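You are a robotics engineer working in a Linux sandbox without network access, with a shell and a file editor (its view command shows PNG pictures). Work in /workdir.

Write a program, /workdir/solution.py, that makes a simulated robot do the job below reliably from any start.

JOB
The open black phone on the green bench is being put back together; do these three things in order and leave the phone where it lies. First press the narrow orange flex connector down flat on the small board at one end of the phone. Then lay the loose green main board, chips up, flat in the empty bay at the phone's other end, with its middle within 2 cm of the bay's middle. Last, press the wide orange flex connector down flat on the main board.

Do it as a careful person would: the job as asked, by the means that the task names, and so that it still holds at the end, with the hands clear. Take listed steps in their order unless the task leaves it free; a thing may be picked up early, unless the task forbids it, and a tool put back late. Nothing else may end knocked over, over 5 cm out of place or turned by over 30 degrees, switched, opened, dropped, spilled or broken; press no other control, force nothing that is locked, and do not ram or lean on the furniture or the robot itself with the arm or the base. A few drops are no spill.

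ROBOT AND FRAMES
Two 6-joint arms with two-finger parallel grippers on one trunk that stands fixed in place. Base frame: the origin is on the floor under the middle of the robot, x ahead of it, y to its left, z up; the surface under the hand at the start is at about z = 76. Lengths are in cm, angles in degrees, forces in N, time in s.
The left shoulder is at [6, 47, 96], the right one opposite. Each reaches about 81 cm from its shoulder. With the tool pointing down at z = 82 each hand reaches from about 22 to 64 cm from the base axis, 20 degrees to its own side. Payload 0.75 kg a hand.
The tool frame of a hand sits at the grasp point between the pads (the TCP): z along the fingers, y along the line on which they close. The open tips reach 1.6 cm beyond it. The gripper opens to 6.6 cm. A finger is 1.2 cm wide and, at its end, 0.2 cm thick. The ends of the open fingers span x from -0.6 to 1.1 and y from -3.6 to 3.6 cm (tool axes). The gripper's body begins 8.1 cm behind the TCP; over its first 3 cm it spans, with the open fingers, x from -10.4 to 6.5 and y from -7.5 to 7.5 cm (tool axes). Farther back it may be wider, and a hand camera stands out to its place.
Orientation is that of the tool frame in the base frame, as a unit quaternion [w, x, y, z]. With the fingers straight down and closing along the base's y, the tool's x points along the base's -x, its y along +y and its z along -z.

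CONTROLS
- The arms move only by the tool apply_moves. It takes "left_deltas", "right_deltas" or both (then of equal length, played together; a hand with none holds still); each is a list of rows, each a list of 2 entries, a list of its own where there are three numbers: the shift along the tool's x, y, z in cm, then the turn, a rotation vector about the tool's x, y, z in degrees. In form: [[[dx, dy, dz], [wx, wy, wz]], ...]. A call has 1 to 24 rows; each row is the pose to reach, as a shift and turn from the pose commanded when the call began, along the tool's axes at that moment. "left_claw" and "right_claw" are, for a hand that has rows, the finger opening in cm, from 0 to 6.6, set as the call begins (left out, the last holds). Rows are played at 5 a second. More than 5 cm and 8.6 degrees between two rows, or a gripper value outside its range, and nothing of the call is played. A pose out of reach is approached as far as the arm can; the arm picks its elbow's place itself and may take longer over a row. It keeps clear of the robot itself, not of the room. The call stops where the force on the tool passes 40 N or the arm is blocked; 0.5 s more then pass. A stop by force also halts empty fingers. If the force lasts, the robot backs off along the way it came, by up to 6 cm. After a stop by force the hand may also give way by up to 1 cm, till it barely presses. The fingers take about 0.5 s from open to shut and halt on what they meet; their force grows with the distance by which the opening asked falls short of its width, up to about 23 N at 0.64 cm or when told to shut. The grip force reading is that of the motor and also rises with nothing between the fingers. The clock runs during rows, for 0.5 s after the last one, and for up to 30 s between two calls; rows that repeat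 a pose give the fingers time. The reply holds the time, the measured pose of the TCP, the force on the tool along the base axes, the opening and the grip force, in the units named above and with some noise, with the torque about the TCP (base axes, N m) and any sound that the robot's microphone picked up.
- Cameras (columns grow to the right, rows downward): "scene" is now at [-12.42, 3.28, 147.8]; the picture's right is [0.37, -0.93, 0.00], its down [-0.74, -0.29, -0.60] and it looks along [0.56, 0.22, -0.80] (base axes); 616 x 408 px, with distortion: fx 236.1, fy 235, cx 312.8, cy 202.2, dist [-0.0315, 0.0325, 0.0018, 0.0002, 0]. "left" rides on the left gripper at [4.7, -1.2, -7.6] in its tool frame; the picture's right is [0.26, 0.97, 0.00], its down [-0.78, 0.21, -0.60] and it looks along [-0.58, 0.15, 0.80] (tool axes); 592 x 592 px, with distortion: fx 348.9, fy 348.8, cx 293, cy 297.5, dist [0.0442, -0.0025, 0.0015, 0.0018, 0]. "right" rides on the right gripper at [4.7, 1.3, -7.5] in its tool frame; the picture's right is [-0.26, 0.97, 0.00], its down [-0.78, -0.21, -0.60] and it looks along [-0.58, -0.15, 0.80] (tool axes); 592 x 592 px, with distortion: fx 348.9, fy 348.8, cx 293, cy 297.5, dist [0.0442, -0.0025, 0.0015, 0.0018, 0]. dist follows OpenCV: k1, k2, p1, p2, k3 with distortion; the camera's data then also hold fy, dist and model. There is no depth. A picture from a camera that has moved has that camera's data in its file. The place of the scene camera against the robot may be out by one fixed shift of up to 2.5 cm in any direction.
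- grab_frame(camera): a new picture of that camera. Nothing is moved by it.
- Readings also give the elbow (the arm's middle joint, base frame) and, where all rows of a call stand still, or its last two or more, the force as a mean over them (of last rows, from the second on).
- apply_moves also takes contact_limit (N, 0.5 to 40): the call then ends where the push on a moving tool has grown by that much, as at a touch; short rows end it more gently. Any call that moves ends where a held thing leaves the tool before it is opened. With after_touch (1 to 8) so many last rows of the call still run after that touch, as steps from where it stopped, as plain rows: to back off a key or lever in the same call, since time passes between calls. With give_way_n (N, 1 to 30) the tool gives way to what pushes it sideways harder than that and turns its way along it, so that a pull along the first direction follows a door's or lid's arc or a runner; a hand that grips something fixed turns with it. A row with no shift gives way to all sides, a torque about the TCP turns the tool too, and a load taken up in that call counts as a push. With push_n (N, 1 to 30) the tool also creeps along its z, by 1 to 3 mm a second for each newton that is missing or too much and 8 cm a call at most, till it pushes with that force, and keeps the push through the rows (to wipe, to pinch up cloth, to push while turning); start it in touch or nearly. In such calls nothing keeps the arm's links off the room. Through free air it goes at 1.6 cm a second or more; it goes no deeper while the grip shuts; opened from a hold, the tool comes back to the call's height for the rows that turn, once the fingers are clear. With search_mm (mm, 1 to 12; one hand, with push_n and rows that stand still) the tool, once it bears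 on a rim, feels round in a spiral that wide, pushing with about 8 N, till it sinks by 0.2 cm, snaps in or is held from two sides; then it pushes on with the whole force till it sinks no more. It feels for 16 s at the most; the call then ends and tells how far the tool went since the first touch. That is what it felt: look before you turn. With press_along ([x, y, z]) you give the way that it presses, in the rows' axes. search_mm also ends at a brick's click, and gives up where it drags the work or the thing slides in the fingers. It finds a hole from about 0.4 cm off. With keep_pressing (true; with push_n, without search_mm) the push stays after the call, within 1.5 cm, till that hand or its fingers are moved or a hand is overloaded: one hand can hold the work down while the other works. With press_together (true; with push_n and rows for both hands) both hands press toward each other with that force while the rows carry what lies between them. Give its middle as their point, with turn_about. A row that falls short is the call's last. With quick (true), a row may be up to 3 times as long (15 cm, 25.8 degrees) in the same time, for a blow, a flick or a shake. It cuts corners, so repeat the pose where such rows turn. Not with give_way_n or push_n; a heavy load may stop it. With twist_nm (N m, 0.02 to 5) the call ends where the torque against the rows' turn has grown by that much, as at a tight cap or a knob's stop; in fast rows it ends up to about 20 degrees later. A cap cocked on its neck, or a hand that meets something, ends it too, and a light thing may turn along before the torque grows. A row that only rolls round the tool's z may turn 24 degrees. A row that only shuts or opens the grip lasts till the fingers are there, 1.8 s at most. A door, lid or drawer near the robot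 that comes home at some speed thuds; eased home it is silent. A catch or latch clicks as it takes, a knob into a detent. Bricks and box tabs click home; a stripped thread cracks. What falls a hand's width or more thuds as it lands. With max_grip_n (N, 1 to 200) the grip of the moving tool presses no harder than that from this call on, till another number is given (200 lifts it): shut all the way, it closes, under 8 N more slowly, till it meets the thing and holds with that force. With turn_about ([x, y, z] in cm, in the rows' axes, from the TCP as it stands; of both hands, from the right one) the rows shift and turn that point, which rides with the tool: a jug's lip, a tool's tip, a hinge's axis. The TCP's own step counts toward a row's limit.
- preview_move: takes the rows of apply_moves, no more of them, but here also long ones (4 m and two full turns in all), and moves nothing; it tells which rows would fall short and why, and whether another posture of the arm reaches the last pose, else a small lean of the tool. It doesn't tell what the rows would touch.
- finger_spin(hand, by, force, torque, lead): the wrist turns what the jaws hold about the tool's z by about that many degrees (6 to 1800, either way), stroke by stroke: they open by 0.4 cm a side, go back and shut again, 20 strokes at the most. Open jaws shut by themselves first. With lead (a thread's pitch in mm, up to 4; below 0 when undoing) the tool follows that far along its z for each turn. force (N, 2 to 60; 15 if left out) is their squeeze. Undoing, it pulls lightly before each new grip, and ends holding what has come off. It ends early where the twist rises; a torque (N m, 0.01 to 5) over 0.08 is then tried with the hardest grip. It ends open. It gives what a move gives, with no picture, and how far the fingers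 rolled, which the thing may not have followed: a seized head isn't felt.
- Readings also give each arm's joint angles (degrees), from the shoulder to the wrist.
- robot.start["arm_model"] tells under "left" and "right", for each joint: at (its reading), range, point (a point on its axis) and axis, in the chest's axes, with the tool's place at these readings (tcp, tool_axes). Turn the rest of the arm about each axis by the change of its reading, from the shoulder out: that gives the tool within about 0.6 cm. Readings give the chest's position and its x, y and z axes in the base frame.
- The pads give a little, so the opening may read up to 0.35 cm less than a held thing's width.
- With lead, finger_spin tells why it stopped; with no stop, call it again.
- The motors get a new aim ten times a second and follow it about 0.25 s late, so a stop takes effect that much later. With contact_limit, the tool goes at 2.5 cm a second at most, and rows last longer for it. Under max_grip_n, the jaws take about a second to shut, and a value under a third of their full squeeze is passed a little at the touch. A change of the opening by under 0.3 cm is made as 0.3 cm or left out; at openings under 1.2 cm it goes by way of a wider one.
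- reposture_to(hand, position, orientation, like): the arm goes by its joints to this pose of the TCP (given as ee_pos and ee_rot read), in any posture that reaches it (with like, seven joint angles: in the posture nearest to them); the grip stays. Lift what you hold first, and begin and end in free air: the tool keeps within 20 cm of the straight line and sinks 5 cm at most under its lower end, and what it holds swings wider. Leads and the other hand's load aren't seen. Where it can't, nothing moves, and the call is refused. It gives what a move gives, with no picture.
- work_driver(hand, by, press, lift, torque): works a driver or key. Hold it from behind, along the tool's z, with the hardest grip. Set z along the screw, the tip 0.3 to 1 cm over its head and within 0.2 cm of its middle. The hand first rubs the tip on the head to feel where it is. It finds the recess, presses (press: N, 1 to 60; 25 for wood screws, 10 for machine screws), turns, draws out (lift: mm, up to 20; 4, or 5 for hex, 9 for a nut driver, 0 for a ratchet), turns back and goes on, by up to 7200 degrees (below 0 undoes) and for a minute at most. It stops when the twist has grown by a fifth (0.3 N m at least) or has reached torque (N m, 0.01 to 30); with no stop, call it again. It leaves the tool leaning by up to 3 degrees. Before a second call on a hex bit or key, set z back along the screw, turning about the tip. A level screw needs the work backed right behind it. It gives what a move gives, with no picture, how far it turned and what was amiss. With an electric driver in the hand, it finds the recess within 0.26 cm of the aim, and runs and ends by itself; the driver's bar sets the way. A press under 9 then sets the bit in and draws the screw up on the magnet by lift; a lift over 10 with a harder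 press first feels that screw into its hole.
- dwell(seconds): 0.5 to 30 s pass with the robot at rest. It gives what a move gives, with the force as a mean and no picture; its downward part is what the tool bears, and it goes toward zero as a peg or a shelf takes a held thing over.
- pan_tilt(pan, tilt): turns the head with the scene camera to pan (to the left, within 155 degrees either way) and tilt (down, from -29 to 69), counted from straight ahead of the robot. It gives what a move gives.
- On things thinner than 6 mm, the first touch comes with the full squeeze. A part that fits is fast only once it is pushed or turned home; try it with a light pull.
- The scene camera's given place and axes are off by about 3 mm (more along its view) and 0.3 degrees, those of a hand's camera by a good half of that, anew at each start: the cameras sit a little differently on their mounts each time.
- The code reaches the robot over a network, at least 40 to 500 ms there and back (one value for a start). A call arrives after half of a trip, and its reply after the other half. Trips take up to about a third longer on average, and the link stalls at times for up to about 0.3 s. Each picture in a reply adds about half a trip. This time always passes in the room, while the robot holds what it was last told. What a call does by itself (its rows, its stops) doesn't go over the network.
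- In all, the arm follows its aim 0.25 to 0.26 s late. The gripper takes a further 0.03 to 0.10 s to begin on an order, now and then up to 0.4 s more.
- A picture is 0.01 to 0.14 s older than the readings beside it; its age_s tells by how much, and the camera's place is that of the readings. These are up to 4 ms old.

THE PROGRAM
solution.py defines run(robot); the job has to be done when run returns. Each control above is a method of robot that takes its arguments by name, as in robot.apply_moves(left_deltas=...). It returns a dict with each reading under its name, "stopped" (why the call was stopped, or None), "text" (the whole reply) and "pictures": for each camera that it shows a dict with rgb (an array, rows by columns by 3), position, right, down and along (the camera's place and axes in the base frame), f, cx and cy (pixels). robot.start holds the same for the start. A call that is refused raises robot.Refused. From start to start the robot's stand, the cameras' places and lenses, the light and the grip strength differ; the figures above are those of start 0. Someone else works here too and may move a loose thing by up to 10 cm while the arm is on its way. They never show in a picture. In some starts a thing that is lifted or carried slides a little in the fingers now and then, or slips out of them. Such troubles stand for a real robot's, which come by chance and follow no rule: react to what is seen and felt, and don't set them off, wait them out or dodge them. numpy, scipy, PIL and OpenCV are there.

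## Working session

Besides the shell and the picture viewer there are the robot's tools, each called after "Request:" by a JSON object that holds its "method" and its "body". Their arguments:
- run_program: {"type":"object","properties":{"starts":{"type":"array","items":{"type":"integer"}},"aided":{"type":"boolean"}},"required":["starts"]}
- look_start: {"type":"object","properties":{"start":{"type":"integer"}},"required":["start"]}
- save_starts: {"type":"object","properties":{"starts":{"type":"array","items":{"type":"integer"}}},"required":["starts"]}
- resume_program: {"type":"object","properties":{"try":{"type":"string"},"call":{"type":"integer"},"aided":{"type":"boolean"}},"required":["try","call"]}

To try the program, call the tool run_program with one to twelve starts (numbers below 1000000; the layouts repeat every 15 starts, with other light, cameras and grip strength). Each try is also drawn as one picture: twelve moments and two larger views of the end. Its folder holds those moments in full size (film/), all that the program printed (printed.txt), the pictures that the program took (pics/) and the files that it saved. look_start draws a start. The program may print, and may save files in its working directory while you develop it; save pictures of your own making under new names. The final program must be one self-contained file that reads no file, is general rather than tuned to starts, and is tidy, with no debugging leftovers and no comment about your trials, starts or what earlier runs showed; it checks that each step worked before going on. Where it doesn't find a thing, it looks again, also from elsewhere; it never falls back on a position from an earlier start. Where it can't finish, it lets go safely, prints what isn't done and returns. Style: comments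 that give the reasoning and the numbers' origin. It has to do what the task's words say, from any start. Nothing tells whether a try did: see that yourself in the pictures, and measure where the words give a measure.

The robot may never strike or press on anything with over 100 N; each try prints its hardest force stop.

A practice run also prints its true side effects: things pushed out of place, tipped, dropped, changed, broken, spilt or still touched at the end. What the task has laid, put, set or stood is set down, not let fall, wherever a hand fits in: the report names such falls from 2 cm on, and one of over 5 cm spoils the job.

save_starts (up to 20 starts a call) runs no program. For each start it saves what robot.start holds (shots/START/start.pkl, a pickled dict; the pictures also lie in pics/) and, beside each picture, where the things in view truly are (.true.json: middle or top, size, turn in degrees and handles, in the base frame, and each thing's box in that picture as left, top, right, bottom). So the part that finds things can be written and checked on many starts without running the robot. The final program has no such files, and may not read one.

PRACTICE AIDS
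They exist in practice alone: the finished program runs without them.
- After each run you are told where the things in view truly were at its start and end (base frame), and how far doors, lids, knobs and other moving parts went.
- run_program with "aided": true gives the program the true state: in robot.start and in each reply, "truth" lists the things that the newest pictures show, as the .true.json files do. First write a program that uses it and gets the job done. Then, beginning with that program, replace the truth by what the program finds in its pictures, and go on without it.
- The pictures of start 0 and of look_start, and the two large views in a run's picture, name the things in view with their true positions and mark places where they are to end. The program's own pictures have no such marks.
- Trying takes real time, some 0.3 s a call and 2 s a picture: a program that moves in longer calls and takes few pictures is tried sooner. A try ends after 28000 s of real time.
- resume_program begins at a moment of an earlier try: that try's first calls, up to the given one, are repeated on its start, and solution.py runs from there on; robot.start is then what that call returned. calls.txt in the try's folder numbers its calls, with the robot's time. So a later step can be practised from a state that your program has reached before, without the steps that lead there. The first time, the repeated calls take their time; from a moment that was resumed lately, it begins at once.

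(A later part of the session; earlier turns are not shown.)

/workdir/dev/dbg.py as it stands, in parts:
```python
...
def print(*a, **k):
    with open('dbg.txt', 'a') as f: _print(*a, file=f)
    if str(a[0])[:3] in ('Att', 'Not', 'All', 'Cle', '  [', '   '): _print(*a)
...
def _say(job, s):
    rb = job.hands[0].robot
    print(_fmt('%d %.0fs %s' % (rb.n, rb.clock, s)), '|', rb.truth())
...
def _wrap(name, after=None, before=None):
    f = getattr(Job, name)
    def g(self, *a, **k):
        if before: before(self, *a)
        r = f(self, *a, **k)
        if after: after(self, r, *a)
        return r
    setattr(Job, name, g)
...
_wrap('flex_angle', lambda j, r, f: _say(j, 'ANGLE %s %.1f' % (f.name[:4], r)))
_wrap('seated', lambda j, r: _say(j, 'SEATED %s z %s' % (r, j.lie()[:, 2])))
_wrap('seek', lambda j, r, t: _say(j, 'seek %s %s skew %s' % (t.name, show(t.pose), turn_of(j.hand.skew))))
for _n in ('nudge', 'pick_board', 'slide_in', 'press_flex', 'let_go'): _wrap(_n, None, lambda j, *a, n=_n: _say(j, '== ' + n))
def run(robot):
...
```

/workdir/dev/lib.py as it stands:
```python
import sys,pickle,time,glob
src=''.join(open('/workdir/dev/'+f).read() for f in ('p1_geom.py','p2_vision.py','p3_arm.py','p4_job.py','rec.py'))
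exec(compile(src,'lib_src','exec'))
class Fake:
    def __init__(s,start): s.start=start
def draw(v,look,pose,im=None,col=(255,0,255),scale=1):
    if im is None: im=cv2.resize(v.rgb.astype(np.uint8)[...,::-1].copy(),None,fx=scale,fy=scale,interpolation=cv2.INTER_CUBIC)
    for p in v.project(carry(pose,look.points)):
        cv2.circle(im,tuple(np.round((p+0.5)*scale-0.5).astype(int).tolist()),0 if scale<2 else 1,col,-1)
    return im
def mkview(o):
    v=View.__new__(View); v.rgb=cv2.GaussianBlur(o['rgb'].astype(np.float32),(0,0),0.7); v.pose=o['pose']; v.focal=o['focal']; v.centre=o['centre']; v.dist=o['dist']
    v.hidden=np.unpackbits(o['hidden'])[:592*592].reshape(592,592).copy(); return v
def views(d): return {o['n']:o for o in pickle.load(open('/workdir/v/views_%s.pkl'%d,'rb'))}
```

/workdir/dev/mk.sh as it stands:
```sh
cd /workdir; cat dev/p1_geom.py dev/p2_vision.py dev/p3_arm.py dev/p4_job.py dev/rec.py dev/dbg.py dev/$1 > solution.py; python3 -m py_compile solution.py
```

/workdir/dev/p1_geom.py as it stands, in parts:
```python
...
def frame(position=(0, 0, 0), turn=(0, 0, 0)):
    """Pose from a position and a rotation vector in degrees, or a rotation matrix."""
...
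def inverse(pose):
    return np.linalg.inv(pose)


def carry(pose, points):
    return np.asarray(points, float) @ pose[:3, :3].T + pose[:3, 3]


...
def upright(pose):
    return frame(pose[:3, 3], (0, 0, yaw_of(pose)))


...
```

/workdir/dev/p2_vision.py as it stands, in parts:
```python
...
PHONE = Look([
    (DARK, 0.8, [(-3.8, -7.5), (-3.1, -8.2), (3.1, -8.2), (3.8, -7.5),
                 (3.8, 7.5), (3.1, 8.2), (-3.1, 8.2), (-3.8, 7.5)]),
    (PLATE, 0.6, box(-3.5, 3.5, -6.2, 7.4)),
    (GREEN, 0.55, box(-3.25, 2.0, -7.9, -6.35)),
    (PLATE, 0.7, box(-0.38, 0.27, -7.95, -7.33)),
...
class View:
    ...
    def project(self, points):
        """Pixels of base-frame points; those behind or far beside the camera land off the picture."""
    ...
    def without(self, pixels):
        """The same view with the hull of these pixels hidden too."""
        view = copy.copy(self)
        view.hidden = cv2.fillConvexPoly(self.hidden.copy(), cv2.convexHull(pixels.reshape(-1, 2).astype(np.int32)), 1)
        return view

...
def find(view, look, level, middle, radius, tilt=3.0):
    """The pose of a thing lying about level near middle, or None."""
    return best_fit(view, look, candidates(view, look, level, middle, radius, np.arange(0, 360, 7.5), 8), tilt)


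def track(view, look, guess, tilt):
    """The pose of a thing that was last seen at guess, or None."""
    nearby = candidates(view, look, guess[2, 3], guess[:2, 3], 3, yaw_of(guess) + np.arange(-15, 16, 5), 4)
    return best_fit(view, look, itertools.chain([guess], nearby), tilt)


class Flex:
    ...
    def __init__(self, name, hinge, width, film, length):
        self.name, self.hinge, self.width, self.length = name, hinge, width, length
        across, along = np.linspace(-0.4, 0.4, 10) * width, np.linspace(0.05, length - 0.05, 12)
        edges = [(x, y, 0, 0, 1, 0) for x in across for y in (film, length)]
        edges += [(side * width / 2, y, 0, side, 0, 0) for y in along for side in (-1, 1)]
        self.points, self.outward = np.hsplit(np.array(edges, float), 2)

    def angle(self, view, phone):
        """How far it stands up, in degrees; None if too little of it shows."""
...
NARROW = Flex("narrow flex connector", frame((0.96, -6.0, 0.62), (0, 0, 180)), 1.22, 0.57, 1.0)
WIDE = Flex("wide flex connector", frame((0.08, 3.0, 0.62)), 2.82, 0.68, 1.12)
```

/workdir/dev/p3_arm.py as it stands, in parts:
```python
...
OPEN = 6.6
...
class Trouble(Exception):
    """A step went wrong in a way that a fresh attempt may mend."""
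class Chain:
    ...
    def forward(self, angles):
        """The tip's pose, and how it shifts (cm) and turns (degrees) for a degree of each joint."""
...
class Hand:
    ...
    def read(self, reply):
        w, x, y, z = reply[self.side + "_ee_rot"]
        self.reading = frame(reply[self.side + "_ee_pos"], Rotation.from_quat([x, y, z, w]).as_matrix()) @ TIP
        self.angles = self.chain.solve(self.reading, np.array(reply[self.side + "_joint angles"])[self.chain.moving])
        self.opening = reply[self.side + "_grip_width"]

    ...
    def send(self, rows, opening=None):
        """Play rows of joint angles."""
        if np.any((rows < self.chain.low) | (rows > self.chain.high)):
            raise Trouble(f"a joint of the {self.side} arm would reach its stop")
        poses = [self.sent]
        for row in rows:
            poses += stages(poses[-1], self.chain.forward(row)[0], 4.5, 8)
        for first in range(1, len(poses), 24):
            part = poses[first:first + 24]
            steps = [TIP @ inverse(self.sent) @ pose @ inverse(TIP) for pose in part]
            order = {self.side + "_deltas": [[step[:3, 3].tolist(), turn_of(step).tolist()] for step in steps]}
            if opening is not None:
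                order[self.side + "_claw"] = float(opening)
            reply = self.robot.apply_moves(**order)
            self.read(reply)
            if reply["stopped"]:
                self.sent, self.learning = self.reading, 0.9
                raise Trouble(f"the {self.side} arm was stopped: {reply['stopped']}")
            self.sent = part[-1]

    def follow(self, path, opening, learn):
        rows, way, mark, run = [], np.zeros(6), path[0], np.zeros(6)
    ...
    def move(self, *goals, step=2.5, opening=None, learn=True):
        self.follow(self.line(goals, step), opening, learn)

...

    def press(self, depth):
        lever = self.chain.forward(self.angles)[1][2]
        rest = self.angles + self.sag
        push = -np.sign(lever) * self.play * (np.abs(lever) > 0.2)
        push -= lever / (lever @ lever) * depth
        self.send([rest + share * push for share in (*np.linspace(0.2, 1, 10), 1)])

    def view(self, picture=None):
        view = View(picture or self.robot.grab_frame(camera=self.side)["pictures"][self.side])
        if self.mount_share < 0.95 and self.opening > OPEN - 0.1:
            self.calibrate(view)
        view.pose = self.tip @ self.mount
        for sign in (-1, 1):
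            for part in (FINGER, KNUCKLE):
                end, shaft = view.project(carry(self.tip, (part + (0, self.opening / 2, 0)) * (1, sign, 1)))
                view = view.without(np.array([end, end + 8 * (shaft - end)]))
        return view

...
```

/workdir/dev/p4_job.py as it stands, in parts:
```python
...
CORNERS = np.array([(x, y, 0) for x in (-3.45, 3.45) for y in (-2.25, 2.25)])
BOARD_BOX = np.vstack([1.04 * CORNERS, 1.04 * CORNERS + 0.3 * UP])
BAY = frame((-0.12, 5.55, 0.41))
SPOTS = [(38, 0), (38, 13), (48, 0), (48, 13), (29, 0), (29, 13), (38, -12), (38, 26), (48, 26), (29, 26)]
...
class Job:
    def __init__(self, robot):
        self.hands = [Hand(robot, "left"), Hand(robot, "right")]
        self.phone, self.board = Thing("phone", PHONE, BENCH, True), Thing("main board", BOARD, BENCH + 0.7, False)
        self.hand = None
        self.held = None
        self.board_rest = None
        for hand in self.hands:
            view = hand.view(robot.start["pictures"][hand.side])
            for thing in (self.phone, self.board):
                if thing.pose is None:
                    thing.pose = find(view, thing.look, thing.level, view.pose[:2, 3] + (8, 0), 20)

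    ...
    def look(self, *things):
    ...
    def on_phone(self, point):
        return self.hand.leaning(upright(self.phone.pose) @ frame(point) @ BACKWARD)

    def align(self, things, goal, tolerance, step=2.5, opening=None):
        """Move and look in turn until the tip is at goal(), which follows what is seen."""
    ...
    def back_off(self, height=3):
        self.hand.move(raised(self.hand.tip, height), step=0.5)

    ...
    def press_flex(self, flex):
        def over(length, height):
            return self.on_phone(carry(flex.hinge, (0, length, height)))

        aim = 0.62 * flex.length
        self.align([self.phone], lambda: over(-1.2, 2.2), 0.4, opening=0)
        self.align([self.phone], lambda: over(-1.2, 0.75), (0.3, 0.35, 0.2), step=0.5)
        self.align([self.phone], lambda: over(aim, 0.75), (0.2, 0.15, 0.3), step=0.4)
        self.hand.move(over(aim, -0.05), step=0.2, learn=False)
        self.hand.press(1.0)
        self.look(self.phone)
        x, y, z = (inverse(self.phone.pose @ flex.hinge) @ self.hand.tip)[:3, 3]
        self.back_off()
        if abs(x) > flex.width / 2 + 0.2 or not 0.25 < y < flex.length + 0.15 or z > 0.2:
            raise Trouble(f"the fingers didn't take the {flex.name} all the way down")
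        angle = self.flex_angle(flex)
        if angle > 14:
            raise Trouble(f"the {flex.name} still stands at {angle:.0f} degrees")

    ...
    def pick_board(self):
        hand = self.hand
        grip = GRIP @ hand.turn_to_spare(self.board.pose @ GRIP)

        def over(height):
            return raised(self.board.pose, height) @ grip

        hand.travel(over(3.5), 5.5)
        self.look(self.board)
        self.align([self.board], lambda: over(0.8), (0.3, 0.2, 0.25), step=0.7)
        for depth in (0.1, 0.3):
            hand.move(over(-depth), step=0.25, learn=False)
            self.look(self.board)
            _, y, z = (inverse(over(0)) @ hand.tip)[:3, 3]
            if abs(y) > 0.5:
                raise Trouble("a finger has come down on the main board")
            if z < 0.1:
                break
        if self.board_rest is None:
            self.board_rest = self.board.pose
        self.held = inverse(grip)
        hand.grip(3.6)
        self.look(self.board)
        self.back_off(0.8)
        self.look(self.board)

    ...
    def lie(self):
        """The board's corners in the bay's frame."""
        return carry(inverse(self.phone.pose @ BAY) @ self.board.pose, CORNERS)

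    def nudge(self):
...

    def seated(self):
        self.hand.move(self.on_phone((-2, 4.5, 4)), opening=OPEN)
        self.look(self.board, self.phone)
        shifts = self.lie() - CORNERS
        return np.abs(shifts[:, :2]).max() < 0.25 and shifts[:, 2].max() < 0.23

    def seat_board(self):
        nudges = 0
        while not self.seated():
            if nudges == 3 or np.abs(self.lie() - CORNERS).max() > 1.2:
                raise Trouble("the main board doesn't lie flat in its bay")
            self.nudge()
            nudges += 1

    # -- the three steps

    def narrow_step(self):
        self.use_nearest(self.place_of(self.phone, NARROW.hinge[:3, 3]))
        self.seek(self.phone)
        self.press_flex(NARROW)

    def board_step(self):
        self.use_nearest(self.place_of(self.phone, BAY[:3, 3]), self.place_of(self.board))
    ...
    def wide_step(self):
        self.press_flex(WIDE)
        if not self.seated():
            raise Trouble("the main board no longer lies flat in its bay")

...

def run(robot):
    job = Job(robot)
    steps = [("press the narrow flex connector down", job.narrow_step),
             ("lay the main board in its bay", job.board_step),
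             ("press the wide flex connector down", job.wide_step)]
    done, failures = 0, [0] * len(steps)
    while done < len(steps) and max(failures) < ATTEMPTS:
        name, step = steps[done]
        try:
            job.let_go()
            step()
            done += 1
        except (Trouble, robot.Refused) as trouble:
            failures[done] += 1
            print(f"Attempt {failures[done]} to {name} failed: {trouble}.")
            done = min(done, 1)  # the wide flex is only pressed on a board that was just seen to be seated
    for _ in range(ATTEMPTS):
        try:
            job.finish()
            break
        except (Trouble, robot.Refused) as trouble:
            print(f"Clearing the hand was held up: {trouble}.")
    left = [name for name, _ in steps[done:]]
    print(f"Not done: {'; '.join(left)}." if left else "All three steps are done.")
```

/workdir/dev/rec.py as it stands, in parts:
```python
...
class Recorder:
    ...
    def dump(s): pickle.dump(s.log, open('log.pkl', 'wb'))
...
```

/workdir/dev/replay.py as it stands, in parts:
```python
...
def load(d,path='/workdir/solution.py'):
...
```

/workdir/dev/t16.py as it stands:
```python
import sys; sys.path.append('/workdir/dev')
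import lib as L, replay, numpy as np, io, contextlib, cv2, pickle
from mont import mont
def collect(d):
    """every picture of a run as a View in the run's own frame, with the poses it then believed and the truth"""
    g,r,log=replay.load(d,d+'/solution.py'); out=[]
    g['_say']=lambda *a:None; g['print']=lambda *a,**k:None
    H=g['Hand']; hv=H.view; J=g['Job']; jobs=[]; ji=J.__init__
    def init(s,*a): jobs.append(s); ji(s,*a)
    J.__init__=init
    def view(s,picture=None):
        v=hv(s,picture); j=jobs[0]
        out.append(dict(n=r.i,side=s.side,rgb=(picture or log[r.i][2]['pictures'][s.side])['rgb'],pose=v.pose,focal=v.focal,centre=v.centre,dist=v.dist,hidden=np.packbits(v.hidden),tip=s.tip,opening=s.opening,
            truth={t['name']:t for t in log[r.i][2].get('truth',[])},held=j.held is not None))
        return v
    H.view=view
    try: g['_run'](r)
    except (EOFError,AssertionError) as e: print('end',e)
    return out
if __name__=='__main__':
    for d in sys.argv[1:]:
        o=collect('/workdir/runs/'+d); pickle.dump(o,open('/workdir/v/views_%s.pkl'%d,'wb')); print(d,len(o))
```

```bash
cd /workdir; python3 dev/t16.py 021_start7 021_start12 021_start13 021_start14 021_start15 021_start16 >/dev/null; cat > dev/t22.py <<'E'
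import sys; sys.path.append('/workdir/dev')
from lib import *
import re
S=[]
for d in ('020_start7','020_start5','020_start8','020_start9','020_start10','020_start11','021_start7','021_start12','021_start13','021_start14','021_start15','021_start16'):
    V=views(d)
    for l in open('runs/%s/dbg.txt'%d):
        m=re.search(r'ANGLE (\w+)|SEATED',l)
        if not m: continue
        o=V[int(l.split()[0])]; v=mkview(o); flex='narr' if m.group(1)=='narr' else 'wide'
        t=o['truth']['open black phone']
        p=find(v,PHONE,76,np.array(t['centre'][:2]),2)
        if p is None: print('no phone',d,o['n']); continue
        if flex=='wide': v=v; p=track(v.without(v.project(carry(p@BAY,BOARD_BOX))),PHONE,upright(p),0.5)
        else: p=track(v,PHONE,upright(p),0.5)
        S.append((flex+('S' if m.group(1) is None else ''),[x['now'] for x in o['truth'].values() if x['name'][:4]==flex][0],o,p))
pickle.dump(S,open('v/flexS.pkl','wb'))
E
python3 dev/t22.py; cat > dev/t23.py <<'E'
import sys; sys.path.append('/workdir/dev')
from lib import *
S=pickle.load(open('v/flexS.pkl','rb'))
for dz in (0,0.04,0.08,0.12):
    for name,F in (('narr',NARROW),('wide',WIDE),('wideS',WIDE)):
        G=copy.copy(F); G.points=F.points+(0,0,dz); e=[]
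        for k,t,o,p in S:
            if k==name:
                a=G.angle(mkview(o),p); e.append(np.nan if a is None else a-t)
        print(dz,name,np.round(e,1))
E
python3 dev/t23.py
```

```text
0 narr [7.5 8.5 9.2 7.2 9.5 7.8 7.6 6.5 7.3 6.7 7.5 7.5]
0 wide [5.1 5.  5.5 4.7 5.9 4.5 5.3 5.1 4.1 4.8 5.2]
0 wideS [nan 3.4 4.6 3.1 4.5 3.2 5.1 3.3 5.  3.6 5.5 nan 5.3 3.6 4.5 3.8 5.6 3.8 5.  3.5 6.1 nan 5. ]
0.04 narr [5.6 6.2 6.3 4.7 7.  5.7 4.1 3.6 3.4 4.9 5.2 5.2]
0.04 wide [ 2.5  1.2  2.3  1.6  0.9  1.9  2.   1.8 -4.3 -3.2  2.4]
0.04 wideS [ nan  1.4  1.8 -4.6  2.3  1.   2.7  1.2  2.3  1.7  1.9  nan  2.9  1.6  1.8  1.6  2.4  1.6  1.2  1.4  2.4  nan  2.5]
0.08 narr [-0.5 -1.4  1.8  1.1  1.9  1.3 -2.6 -2.6 -1.6  0.5 -1.1  1.1]
0.08 wide [-4.3 -3.8 -4.5 -1.6 -6.8 -2.  -3.9 -6.2 -6.6 -6.3 -2.2]
0.08 wideS [ nan -0.8 -0.7 -6.8  0.1 -0.9  0.3 -0.8  0.2 -0.4 -0.4  nan  0.3 -0.5 -0.6 -0.7 -0.2 -0.4 -1.1 -0.6 -0.6  nan  0. ]
0.12 narr [-3.1 -3.1 -2.2 -1.9 -0.2 -1.4 -3.8 -3.7 -3.2 -2.1 -3.2 -1.9]
0.12 wide [-6.  -5.7 -5.7 -4.8 -7.3 -5.1 -5.6 -6.9 -8.4 -7.4 -5. ]
0.12 wideS [ nan -2.7 -2.7 -8.9 -2.2 -2.8 -1.9 -2.8 -2.1 -2.3 -2.6  nan -2.1 -2.5 -3.1 -2.7 -2.2 -2.5 -3.5 -2.6 -2.9  nan -2.3]
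```

```bash
cd /workdir; python3 - <<'E'
p='dev/p2_vision.py'; s=open(p).read()
s=s.replace("edges = [(x, y, 0, 0, 1, 0) for x in across for y in (film, length)]","edges = [(x, y, 0.07, 0, 1, 0) for x in across for y in (film, length)]")
s=s.replace("edges += [(side * width / 2, y, 0, side, 0, 0) for y in along for side in (-1, 1)]","edges += [(side * width / 2, y, 0.07, side, 0, 0) for y in along for side in (-1, 1)]")
open(p,'w').write(s)
p='dev/p3_arm.py'; s=open(p).read()
a=s.index('    def press(self'); b=s.index('    def view(self')
s=s[:a]+'''    def press(self, force):
        """Press straight down, harder and harder up to this force (N); True if something snapped in."""
        lever = self.chain.forward(self.angles)[1][2]
        rest = self.angles + self.sag
        slack, down = -np.sign(lever) * self.play * (np.abs(lever) > 0.2), -lever / (lever @ lever)
        for depths in np.arange(0.1, 4.55, 0.1).reshape(-1, 3):
            reply = self.send([rest + min(1, depth / 0.3) * slack + depth * down for depth in depths])
            if "snap" in str(reply.get("heard")):
                return True
            if reply[self.side + "_contact_force"][2] > force:
                break
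        return False

'''+s[b:]
s=s.replace("            self.sent = part[-1]\n","            self.sent = part[-1]\n        return reply\n")
open(p,'w').write(s)
p='dev/p4_job.py'; s=open(p).read()
s=s.replace("BAY = frame((-0.12, 5.55, 0.41))","BAY = frame((-0.1, 5.55, 0.29))")
s=s.replace("self.hand.press(1.0)","self.hand.press(8)").replace("if angle > 14:","if angle > 8:")
s=s.replace("        self.board_rest = None\n","        self.board_rest = None\n        self.snapped = False\n",1)
s=s.replace("        self.held = inverse(grip)\n","        self.held, self.snapped = inverse(grip), False\n")
a=s.index('    def seated(self):'); b=s.index('    # -- the three steps')
s=s[:a]+'''    def in_bay(self):
        self.hand.move(self.on_phone((-2, 4.5, 4)), opening=OPEN)
        self.look(self.board, self.phone)
        shifts = self.lie() - CORNERS
        return np.abs(shifts[:, :2]).max() < 0.25 and shifts[:, 2].max() < 0.32

    def is_home(self):
        return self.in_bay() and self.lie()[:, 2].mean() < (0.1 if self.snapped else 0.055)

    def push_home(self):
        def over(height):
            return self.on_phone(carry(BAY, (0, 0, height)))

        self.align([self.phone], lambda: over(1.8), 0.4, opening=0)
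        self.align([self.phone], lambda: over(0.8), (0.2, 0.15, 0.25), step=0.4)
        self.hand.move(over(0.3), step=0.2, learn=False)
        self.snapped = self.hand.press(26)
        self.back_off()

    def seat_board(self):
        nudges = 0
        while not self.in_bay():
            if nudges == 3 or np.abs(self.lie() - CORNERS).max() > 1.2:
                raise Trouble("the main board doesn't lie flat in its bay")
            self.nudge()
            nudges += 1
        if not self.snapped:
            self.push_home()
        if not self.is_home():
            self.snapped = False
            raise Trouble("the main board hasn't gone home in its bay")

'''+s[b:]
s=s.replace("""        if not self.seated():
            raise Trouble("the main board no longer""","""        if not self.is_home():
            raise Trouble("the main board no longer""")
open(p,'w').write(s)
p='dev/dbg.py'; s=open(p).read()
s=s.replace("_wrap('seated', lambda j, r: _say(j, 'SEATED %s z %s' % (r, j.lie()[:, 2])))","_wrap('in_bay', lambda j, r: _say(j, 'SEATED %s z %s' % (r, j.lie()[:, 2])))")
s=s.replace("('nudge', 'pick_board', 'slide_in', 'press_flex', 'let_go')","('nudge', 'pick_board', 'slide_in', 'press_flex', 'push_home')")
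s=s.replace("def run(robot):\n    rb = Recorder","""_pr = Hand.press
def _press(h, force):
    n = h.robot.n; r = _pr(h, force)
    print('%d PRESS %s %s' % (h.robot.n, r, [x[2][h.side + '_contact_force'][2] for x in h.robot.log[n:]]), h.robot.last[h.side + '_contact_force']); return r
Hand.press = _press
def run(robot):
    rb = Recorder""")
open(p,'w').write(s)
E
sh dev/mk.sh f1.py
```

```text
(no output)
```

Request:
{"method": "run_program", "body": {"starts": [17,18,19,20,21,22], "aided": true}}

```text
start 17: the program ran to its end; ended at 172 s after 100 calls; force stops 0; side effects: none; picture: runs/024_start17/film.png
truly, at the start (base frame, cm): narrow flex connector middle [39.0, -8.5, 76.8], turned to 22.0 degrees (shut 0.0, open 100.0); main board middle [37.0, 14.0, 77.4], turned -90.0 degrees; main board bay top [38.0, 3.6, 76.3], turned -89.0 degrees; wide flex connector middle [38.1, 1.7, 76.9], turned to 24.0 degrees (shut 0.0, open 100.0); alcohol dabber pot middle [48.5, 22.5, 78.6], turned -90.0 degrees; opening pick middle [48.9, 30.1, 76.1], turned 10.0 degrees; charging board middle [37.4, -9.1, 76.5], turned -90.0 degrees; opening pick middle [49.8, 33.7, 76.1], turned -40.0 degrees; ceramic soldering tile middle [37.0, 14.0, 76.6], turned -90.0 degrees; open black phone middle [38.0, -2.0, 76.4], turned -90.0 degrees; opening pick middle [49.4, 37.0, 76.1], turned -90.0 degrees; board brush middle [57.4, 30.3, 76.4], turned -10.0 degrees; screw tray middle [43.3, 44.6, 76.9], turned -90.0 degrees; warmer dial middle [55.5, -9.5, 79.8], turned to 0.0 degrees (shut 0.0, open 270.0); warmer switch middle [56.1, -14.8, 79.8], turned to -11.0 degrees (shut -11.0, open 11.0); flux jar lid middle [50.0, -27.0, 78.8], turned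 -90.0 degrees
truly, at the end (base frame, cm): narrow flex connector middle [39.0, -8.5, 76.6], turned to 1.6 degrees (shut 0.0, open 100.0); main board middle [38.0, 3.7, 76.5], turned -90.0 degrees; main board bay top [38.0, 3.7, 76.3], turned -89.0 degrees; wide flex connector middle [38.1, 1.8, 76.6], turned to 1.2 degrees (shut 0.0, open 100.0); flux swab middle [39.1, -31.0, 76.3], turned -4.0 degrees; ceramic soldering tile middle [37.0, 14.0, 76.6], turned -90.0 degrees; flux jar lid middle [50.0, -27.0, 78.8], turned -90.0 degrees; alcohol dabber pot middle [48.5, 22.5, 78.6], turned -90.0 degrees; flux jar middle [50.0, -27.0, 77.5], turned -90.0 degrees; charging board middle [37.4, -9.0, 76.5], turned -90.0 degrees; screw tray middle [43.3, 44.6, 76.9], turned -90.0 degrees; warmer switch middle [56.1, -14.8, 79.8], turned to -11.0 degrees (shut -11.0, open 11.0); open black phone middle [38.0, -1.9, 76.4], turned -90.0 degrees; board brush middle [57.4, 30.3, 76.4], turned -10.0 degrees; warmer dial middle [55.5, -9.5, 79.8], turned to 0.0 degrees (shut 0.0, open 270.0); power key middle [41.9, 0.0, 76.4], slid to -0.0 (shut 0.0, open 0.1)
truly, parts that move: narrow flex connector turns from 0 (shut) to 100 (open) degrees: 22 at the start, 1 to 22 on the way, 1.6 at the end; wide flex connector turns from 0 (shut) to 100 (open) degrees: 24 at the start, 1.2 to 64 on the way, 1.2 at the end; warmer dial turns from 0 (shut) to 270 (open) degrees: 0 at the start, 0 to 0 on the way, 0 at the end; warmer switch turns from -11 (shut) to 11 (open) degrees: -11 at the start, -11 to -11 on the way, -11 at the end; bench drawer slides from 0 (shut) to 320 (open) mm: 0 at the start, 0 to 0 on the way, 0 at the end; power key slides from 0 (shut) to 1 (open) mm: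 -0 at the start, -0 to -0 on the way, -0 at the end
  [79] heard: snap
All three steps are done.

start 18: the program ran to its end; ended at 179 s after 104 calls; force stops 0; side effects: none; picture: runs/024_start18/film.png
truly, at the start (base frame, cm): narrow flex connector middle [34.0, -8.5, 76.8], turned to 22.0 degrees (shut 0.0, open 100.0); main board middle [32.0, 14.0, 77.4], turned -90.0 degrees; main board bay top [33.0, 3.6, 76.3], turned -89.0 degrees; wide flex connector middle [33.1, 1.7, 76.9], turned to 24.0 degrees (shut 0.0, open 100.0); alcohol dabber pot middle [43.5, 22.5, 78.6], turned -90.0 degrees; ceramic soldering tile middle [32.0, 14.0, 76.6], turned -90.0 degrees; charging board middle [32.4, -9.1, 76.5], turned -90.0 degrees; open black phone middle [33.0, -2.0, 76.4], turned -90.0 degrees; opening pick middle [43.9, 30.1, 76.1], turned 10.0 degrees; power key middle [36.9, -0.1, 76.4], slid to -0.0 (shut 0.0, open 0.1); test button middle [54.2, 12.1, 78.0], slid to -0.0 (shut 0.0, open 0.2); warmer dial middle [50.5, -9.5, 79.8], turned to 0.0 degrees (shut 0.0, open 270.0); warmer switch middle [51.1, -14.8, 79.8], turned to -11.0 degrees (shut -11.0, open 11.0); opening pick middle [44.8, 33.7, 76.1], turned -40.0 degrees; flux jar lid middle [45.0, -27.0, 78.8], turned -90.0 degrees; board brush middle [52.4, 30.3, 76.4], turned -10.0 degrees
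truly, at the end (base frame, cm): narrow flex connector middle [34.1, -8.9, 76.6], turned to 1.6 degrees (shut 0.0, open 100.0); main board middle [33.1, 3.3, 76.5], turned -90.0 degrees; main board bay top [33.1, 3.3, 76.3], turned -89.0 degrees; wide flex connector middle [33.2, 1.4, 76.6], turned to 1.2 degrees (shut 0.0, open 100.0); flux swab middle [34.1, -31.0, 76.3], turned -4.0 degrees; alcohol dabber pot middle [43.5, 22.5, 78.6], turned -90.0 degrees; flux jar lid middle [45.0, -27.0, 78.8], turned -90.0 degrees; ceramic soldering tile middle [32.0, 14.0, 76.6], turned -90.0 degrees; flux jar middle [45.0, -27.0, 77.5], turned -90.0 degrees; opening pick middle [43.9, 30.1, 76.1], turned 10.0 degrees; opening pick middle [44.8, 33.7, 76.1], turned -40.0 degrees; opening pick middle [44.4, 37.0, 76.1], turned -90.0 degrees; charging board middle [32.5, -9.4, 76.5], turned -90.0 degrees; screw tray middle [38.3, 44.6, 76.9], turned -90.0 degrees; warmer switch middle [51.1, -14.8, 79.8], turned to -11.0 degrees (shut -11.0, open 11.0); board brush middle [52.4, 30.3, 76.4], turned -10.0 degrees
truly, parts that move: narrow flex connector turns from 0 (shut) to 100 (open) degrees: 22 at the start, 0.4 to 22 on the way, 1.6 at the end; wide flex connector turns from 0 (shut) to 100 (open) degrees: 24 at the start, 1.1 to 61.5 on the way, 1.2 at the end; power key slides from 0 (shut) to 1 (open) mm: -0 at the start, -0 to -0 on the way, -0 at the end; test button slides from 0 (shut) to 2 (open) mm: -0 at the start, -0 to -0 on the way, -0 at the end; warmer dial turns from 0 (shut) to 270 (open) degrees: 0 at the start, 0 to 0 on the way, 0 at the end; warmer switch turns from -11 (shut) to 11 (open) degrees: -11 at the start, -11 to -11 on the way, -11 at the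 end; bench drawer slides from 0 (shut) to 320 (open) mm: 0 at the start, 0 to 0 on the way, 0 at the end
  [15] heard: thud
  [85] heard: snap
All three steps are done.

start 19: the program ran to its end; ended at 245 s after 167 calls; force stops 0; side effects: none; picture: runs/024_start19/film.png
truly, at the start (base frame, cm): narrow flex connector middle [44.0, -8.5, 76.8], turned to 22.0 degrees (shut 0.0, open 100.0); main board middle [42.0, 14.0, 77.4], turned -90.0 degrees; main board bay top [43.0, 3.6, 76.3], turned -89.0 degrees; wide flex connector middle [43.1, 1.7, 76.9], turned to 24.0 degrees (shut 0.0, open 100.0); charging board middle [42.4, -9.1, 76.5], turned -90.0 degrees; ceramic soldering tile middle [42.0, 14.0, 76.6], turned -90.0 degrees; open black phone middle [43.0, -2.0, 76.4], turned -90.0 degrees; alcohol dabber pot middle [53.5, 22.5, 78.6], turned -90.0 degrees; opening pick middle [53.9, 30.1, 76.1], turned 10.0 degrees; flux swab middle [44.1, -31.0, 76.3], turned -4.0 degrees; warmer dial middle [60.5, -9.5, 79.8], turned to 0.0 degrees (shut 0.0, open 270.0); flux jar lid middle [55.0, -27.0, 78.8], turned -90.0 degrees; warmer switch middle [61.1, -14.8, 79.8], turned to -11.0 degrees (shut -11.0, open 11.0); opening pick middle [54.8, 33.7, 76.1], turned -40.0 degrees; flux jar middle [55.0, -27.0, 77.5], turned -90.0 degrees; test button middle [64.2, 12.1, 78.0], slid to -0.0 (shut 0.0, open 0.2)
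truly, at the end (base frame, cm): main board middle [42.6, 3.7, 76.5], turned -89.0 degrees; main board bay top [42.6, 3.7, 76.3], turned -87.0 degrees; wide flex connector middle [42.8, 1.8, 76.6], turned to 1.2 degrees (shut 0.0, open 100.0); flux swab middle [44.1, -31.0, 76.3], turned -4.0 degrees; ceramic soldering tile middle [42.2, 13.5, 76.6], turned -88.0 degrees; alcohol dabber pot middle [53.5, 22.5, 78.6], turned -90.0 degrees; charging board middle [42.3, -9.0, 76.5], turned -89.0 degrees; flux jar lid middle [55.0, -27.0, 78.8], turned -90.0 degrees; flux jar middle [55.0, -27.0, 77.5], turned -90.0 degrees; screw tray middle [48.3, 44.6, 76.9], turned -90.0 degrees; open black phone middle [42.7, -1.9, 76.4], turned -89.0 degrees; warmer switch middle [61.1, -14.8, 79.8], turned to -11.0 degrees (shut -11.0, open 11.0); power key middle [46.6, 0.1, 76.4], slid to -0.0 (shut 0.0, open 0.1); warmer dial middle [60.5, -9.5, 79.8], turned to 0.0 degrees (shut 0.0, open 270.0); board brush middle [62.4, 30.3, 76.4], turned -10.0 degrees; insulating tape roll middle [50.1, 53.1, 76.8], turned -90.0 degrees
truly, parts that move: narrow flex connector turns from 0 (shut) to 100 (open) degrees: 22 at the start, 0.9 to 22 on the way, 1.7 at the end; wide flex connector turns from 0 (shut) to 100 (open) degrees: 24 at the start, 1.1 to 69.8 on the way, 1.2 at the end; warmer dial turns from 0 (shut) to 270 (open) degrees: 0 at the start, 0 to 0 on the way, 0 at the end; warmer switch turns from -11 (shut) to 11 (open) degrees: -11 at the start, -11 to -11 on the way, -11 at the end; test button slides from 0 (shut) to 2 (open) mm: -0 at the start, -0 to -0 on the way, -0 at the end; bench drawer slides from 0 (shut) to 320 (open) mm: 0 at the start, 0 to 0 on the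 way, 0 at the end; power key slides from 0 (shut) to 1 (open) mm: -0 at the start, -0 to -0 on the way, -0 at the end
  [39] STOPPED stopped in row 1 (left hand): the held thing left the tool; the commanded pose is now the measured one
Attempt 1 to lay the main board in its bay failed: the left arm was stopped: stopped in row 1 (left hand): the held thing left the tool; the commanded pose is now the measured one.
  [56] STOPPED stopped in row 11 (left hand): the held thing left the tool; the commanded pose is now the measured one
Attempt 2 to lay the main board in its bay failed: the left arm was stopped: stopped in row 11 (left hand): the held thing left the tool; the commanded pose is now the measured one.
  [135] heard: snap
All three steps are done.

start 20: the program ran to its end; ended at 174 s after 103 calls; force stops 0; side effects: none; picture: runs/024_start20/film.png
truly, at the start (base frame, cm): narrow flex connector middle [39.0, -8.5, 76.8], turned to 22.0 degrees (shut 0.0, open 100.0); main board middle [37.0, 14.0, 77.4], turned -90.0 degrees; main board bay top [38.0, 3.6, 76.3], turned -89.0 degrees; wide flex connector middle [38.1, 1.7, 76.9], turned to 24.0 degrees (shut 0.0, open 100.0); charging board middle [37.4, -9.1, 76.5], turned -90.0 degrees; warmer dial middle [55.5, -9.5, 79.8], turned to 0.0 degrees (shut 0.0, open 270.0); warmer switch middle [56.1, -14.8, 79.8], turned to -11.0 degrees (shut -11.0, open 11.0); open black phone middle [38.0, -2.0, 76.4], turned -90.0 degrees; flux jar lid middle [50.0, -27.0, 78.8], turned -90.0 degrees; power key middle [41.9, -0.1, 76.4], slid to -0.0 (shut 0.0, open 0.1); flux jar middle [50.0, -27.0, 77.5], turned -90.0 degrees; flux swab middle [39.1, -31.0, 76.3], turned -4.0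 degrees; screen warmer middle [63.0, -7.0, 80.5], turned -90.0 degrees; alcohol dabber pot middle [48.5, 22.5, 78.6], turned -90.0 degrees; ceramic soldering tile middle [37.0, 14.0, 76.6], turned -90.0 degrees; opening pick middle [48.9, 30.1, 76.1], turned 10.0 degrees
truly, at the end (base frame, cm): narrow flex connector middle [39.0, -8.6, 76.6], turned to 1.7 degrees (shut 0.0, open 100.0); main board middle [38.0, 3.6, 76.5], turned -90.0 degrees; main board bay top [38.0, 3.6, 76.3], turned -89.0 degrees; wide flex connector middle [38.1, 1.8, 76.6], turned to 1.2 degrees (shut 0.0, open 100.0); flux swab middle [39.1, -31.0, 76.3], turned -4.0 degrees; ceramic soldering tile middle [37.0, 14.0, 76.6], turned -90.0 degrees; flux jar lid middle [50.0, -27.0, 78.8], turned -90.0 degrees; alcohol dabber pot middle [48.5, 22.5, 78.6], turned -90.0 degrees; flux jar middle [50.0, -27.0, 77.5], turned -90.0 degrees; opening pick middle [48.9, 30.1, 76.1], turned 10.0 degrees; charging board middle [37.4, -9.1, 76.5], turned -90.0 degrees; opening pick middle [49.8, 33.7, 76.1], turned -40.0 degrees; opening pick middle [49.4, 37.0, 76.1], turned -90.0 degrees; screw tray middle [43.3, 44.6, 76.9], turned -90.0 degrees; warmer switch middle [56.1, -14.8, 79.8], turned to -11.0 degrees (shut -11.0, open 11.0); open black phone middle [38.0, -2.0, 76.4], turned -90.0 degrees
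truly, parts that move: narrow flex connector turns from 0 (shut) to 100 (open) degrees: 22 at the start, 1 to 22 on the way, 1.7 at the end; wide flex connector turns from 0 (shut) to 100 (open) degrees: 24 at the start, 1.1 to 58.8 on the way, 1.2 at the end; warmer dial turns from 0 (shut) to 270 (open) degrees: 0 at the start, 0 to 0 on the way, 0 at the end; warmer switch turns from -11 (shut) to 11 (open) degrees: -11 at the start, -11 to -11 on the way, -11 at the end; power key slides from 0 (shut) to 1 (open) mm: -0 at the start, -0 to -0 on the way, -0 at the end; bench drawer slides from 0 (shut) to 320 (open) mm: 0 at the start, 0 to 0 on the way, 0 at the end; test button slides from 0 (shut) to 2 (open) mm: -0 at the start, -0 to -0 on the way, -0 at the end
  [84] heard: snap
All three steps are done.

start 21: the program ran to its end; ended at 179 s after 88 calls; force stops 0; side effects: none; picture: runs/024_start21/film.png
truly, at the start (base frame, cm): narrow flex connector middle [34.0, -8.5, 76.8], turned to 22.0 degrees (shut 0.0, open 100.0); main board middle [32.0, 14.0, 77.4], turned -90.0 degrees; main board bay top [33.0, 3.6, 76.3], turned -89.0 degrees; wide flex connector middle [33.1, 1.7, 76.9], turned to 24.0 degrees (shut 0.0, open 100.0); alcohol dabber pot middle [43.5, 22.5, 78.6], turned -90.0 degrees; charging board middle [32.4, -9.1, 76.5], turned -90.0 degrees; opening pick middle [43.9, 30.1, 76.1], turned 10.0 degrees; ceramic soldering tile middle [32.0, 14.0, 76.6], turned -90.0 degrees; open black phone middle [33.0, -2.0, 76.4], turned -90.0 degrees; warmer dial middle [50.5, -9.5, 79.8], turned to 0.0 degrees (shut 0.0, open 270.0); opening pick middle [44.8, 33.7, 76.1], turned -40.0 degrees; warmer switch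 middle [51.1, -14.8, 79.8], turned to -11.0 degrees (shut -11.0, open 11.0); flux jar lid middle [45.0, -27.0, 78.8], turned -90.0 degrees; board brush middle [52.4, 30.3, 76.4], turned -10.0 degrees; opening pick middle [44.4, 37.0, 76.1], turned -90.0 degrees; flux jar middle [45.0, -27.0, 77.5], turned -90.0 degrees
truly, at the end (base frame, cm): narrow flex connector middle [33.9, -8.4, 76.6], turned to 1.6 degrees (shut 0.0, open 100.0); main board middle [32.9, 3.8, 76.5], turned -90.0 degrees; main board bay top [32.9, 3.8, 76.3], turned -88.0 degrees; wide flex connector middle [33.0, 1.9, 76.6], turned to 1.2 degrees (shut 0.0, open 100.0); flux swab middle [34.1, -31.0, 76.3], turned -4.0 degrees; flux jar lid middle [45.0, -27.0, 78.8], turned -90.0 degrees; alcohol dabber pot middle [43.5, 22.5, 78.6], turned -90.0 degrees; flux jar middle [45.0, -27.0, 77.5], turned -90.0 degrees; ceramic soldering tile middle [32.1, 13.6, 76.6], turned -89.0 degrees; opening pick middle [43.9, 30.1, 76.1], turned 10.0 degrees; opening pick middle [44.8, 33.7, 76.1], turned -40.0 degrees; opening pick middle [44.4, 37.0, 76.1], turned -90.0 degrees; charging board middle [32.3, -9.0, 76.5], turned -90.0 degrees; screw tray middle [38.4, 44.5, 76.9], turned -90.0 degrees; warmer switch middle [51.1, -14.8, 79.8], turned to -11.0 degrees (shut -11.0, open 11.0); board brush middle [52.4, 30.3, 76.4], turned -10.0 degrees
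truly, parts that move: narrow flex connector turns from 0 (shut) to 100 (open) degrees: 22 at the start, 0.5 to 22 on the way, 1.6 at the end; wide flex connector turns from 0 (shut) to 100 (open) degrees: 24 at the start, 1.1 to 55.5 on the way, 1.2 at the end; warmer dial turns from 0 (shut) to 270 (open) degrees: 0 at the start, 0 to 0 on the way, 0 at the end; warmer switch turns from -11 (shut) to 11 (open) degrees: -11 at the start, -11 to -11 on the way, -11 at the end; bench drawer slides from 0 (shut) to 320 (open) mm: 0 at the start, 0 to 0 on the way, 0 at the end; power key slides from 0 (shut) to 1 (open) mm: -0 at the start, -0 to -0 on the way, -0 at the end
  [70] heard: snap
All three steps are done.

start 22: the program ran to its end; ended at 192 s after 115 calls; force stops 0; side effects: none; picture: runs/024_start22/film.png
truly, at the start (base frame, cm): narrow flex connector middle [44.0, -8.5, 76.8], turned to 22.0 degrees (shut 0.0, open 100.0); main board middle [42.0, 14.0, 77.4], turned -90.0 degrees; main board bay top [43.0, 3.6, 76.3], turned -89.0 degrees; wide flex connector middle [43.1, 1.7, 76.9], turned to 24.0 degrees (shut 0.0, open 100.0); ceramic soldering tile middle [42.0, 14.0, 76.6], turned -90.0 degrees; charging board middle [42.4, -9.1, 76.5], turned -90.0 degrees; open black phone middle [43.0, -2.0, 76.4], turned -90.0 degrees; alcohol dabber pot middle [53.5, 22.5, 78.6], turned -90.0 degrees; flux swab middle [44.1, -31.0, 76.3], turned -4.0 degrees; warmer dial middle [60.5, -9.5, 79.8], turned to 0.0 degrees (shut 0.0, open 270.0); flux jar lid middle [55.0, -27.0, 78.8], turned -90.0 degrees; warmer switch middle [61.1, -14.8, 79.8], turned to -11.0 degrees (shut -11.0, open 11.0); flux jar middle [55.0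, -27.0, 77.5], turned -90.0 degrees; opening pick middle [53.9, 30.1, 76.1], turned 10.0 degrees; test button middle [64.2, 12.1, 78.0], slid to -0.0 (shut 0.0, open 0.2); bench drawer middle [51.3, -4.2, 65.9], slid to 0.0 (shut 0.0, open 32.0)
truly, at the end (base frame, cm): narrow flex connector middle [43.8, -8.5, 76.6], turned to 1.6 degrees (shut 0.0, open 100.0); main board middle [42.8, 3.7, 76.5], turned -90.0 degrees; main board bay top [42.8, 3.7, 76.3], turned -88.0 degrees; wide flex connector middle [42.9, 1.8, 76.6], turned to 1.2 degrees (shut 0.0, open 100.0); flux swab middle [44.1, -31.0, 76.3], turned -4.0 degrees; ceramic soldering tile middle [42.0, 14.0, 76.6], turned -90.0 degrees; alcohol dabber pot middle [53.5, 22.5, 78.6], turned -90.0 degrees; charging board middle [42.2, -9.0, 76.5], turned -90.0 degrees; flux jar lid middle [55.0, -27.0, 78.8], turned -90.0 degrees; flux jar middle [55.0, -27.0, 77.5], turned -90.0 degrees; screw tray middle [48.4, 44.5, 76.9], turned -90.0 degrees; open black phone middle [42.8, -1.9, 76.4], turned -90.0 degrees; warmer switch middle [61.1, -14.8, 79.8], turned to -11.0 degrees (shut -11.0, open 11.0); power key middle [46.7, 0.0, 76.4], slid to -0.0 (shut 0.0, open 0.1); warmer dial middle [60.5, -9.5, 79.8], turned to 0.0 degrees (shut 0.0, open 270.0); board brush middle [62.4, 30.3, 76.4], turned -10.0 degrees
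truly, parts that move: narrow flex connector turns from 0 (shut) to 100 (open) degrees: 22 at the start, 0.6 to 22 on the way, 1.6 at the end; wide flex connector turns from 0 (shut) to 100 (open) degrees: 24 at the start, 1.1 to 65.4 on the way, 1.2 at the end; warmer dial turns from 0 (shut) to 270 (open) degrees: 0 at the start, 0 to 0 on the way, 0 at the end; warmer switch turns from -11 (shut) to 11 (open) degrees: -11 at the start, -11 to -11 on the way, -11 at the end; test button slides from 0 (shut) to 2 (open) mm: -0 at the start, -0 to -0 on the way, -0 at the end; bench drawer slides from 0 (shut) to 320 (open) mm: 0 at the start, 0 to 0 on the way, 0 at the end; power key slides from 0 (shut) to 1 (open) mm: -0 at the start, -0 to -0 on the way, -0 at the end
  [90] heard: snap
All three steps are done.
```

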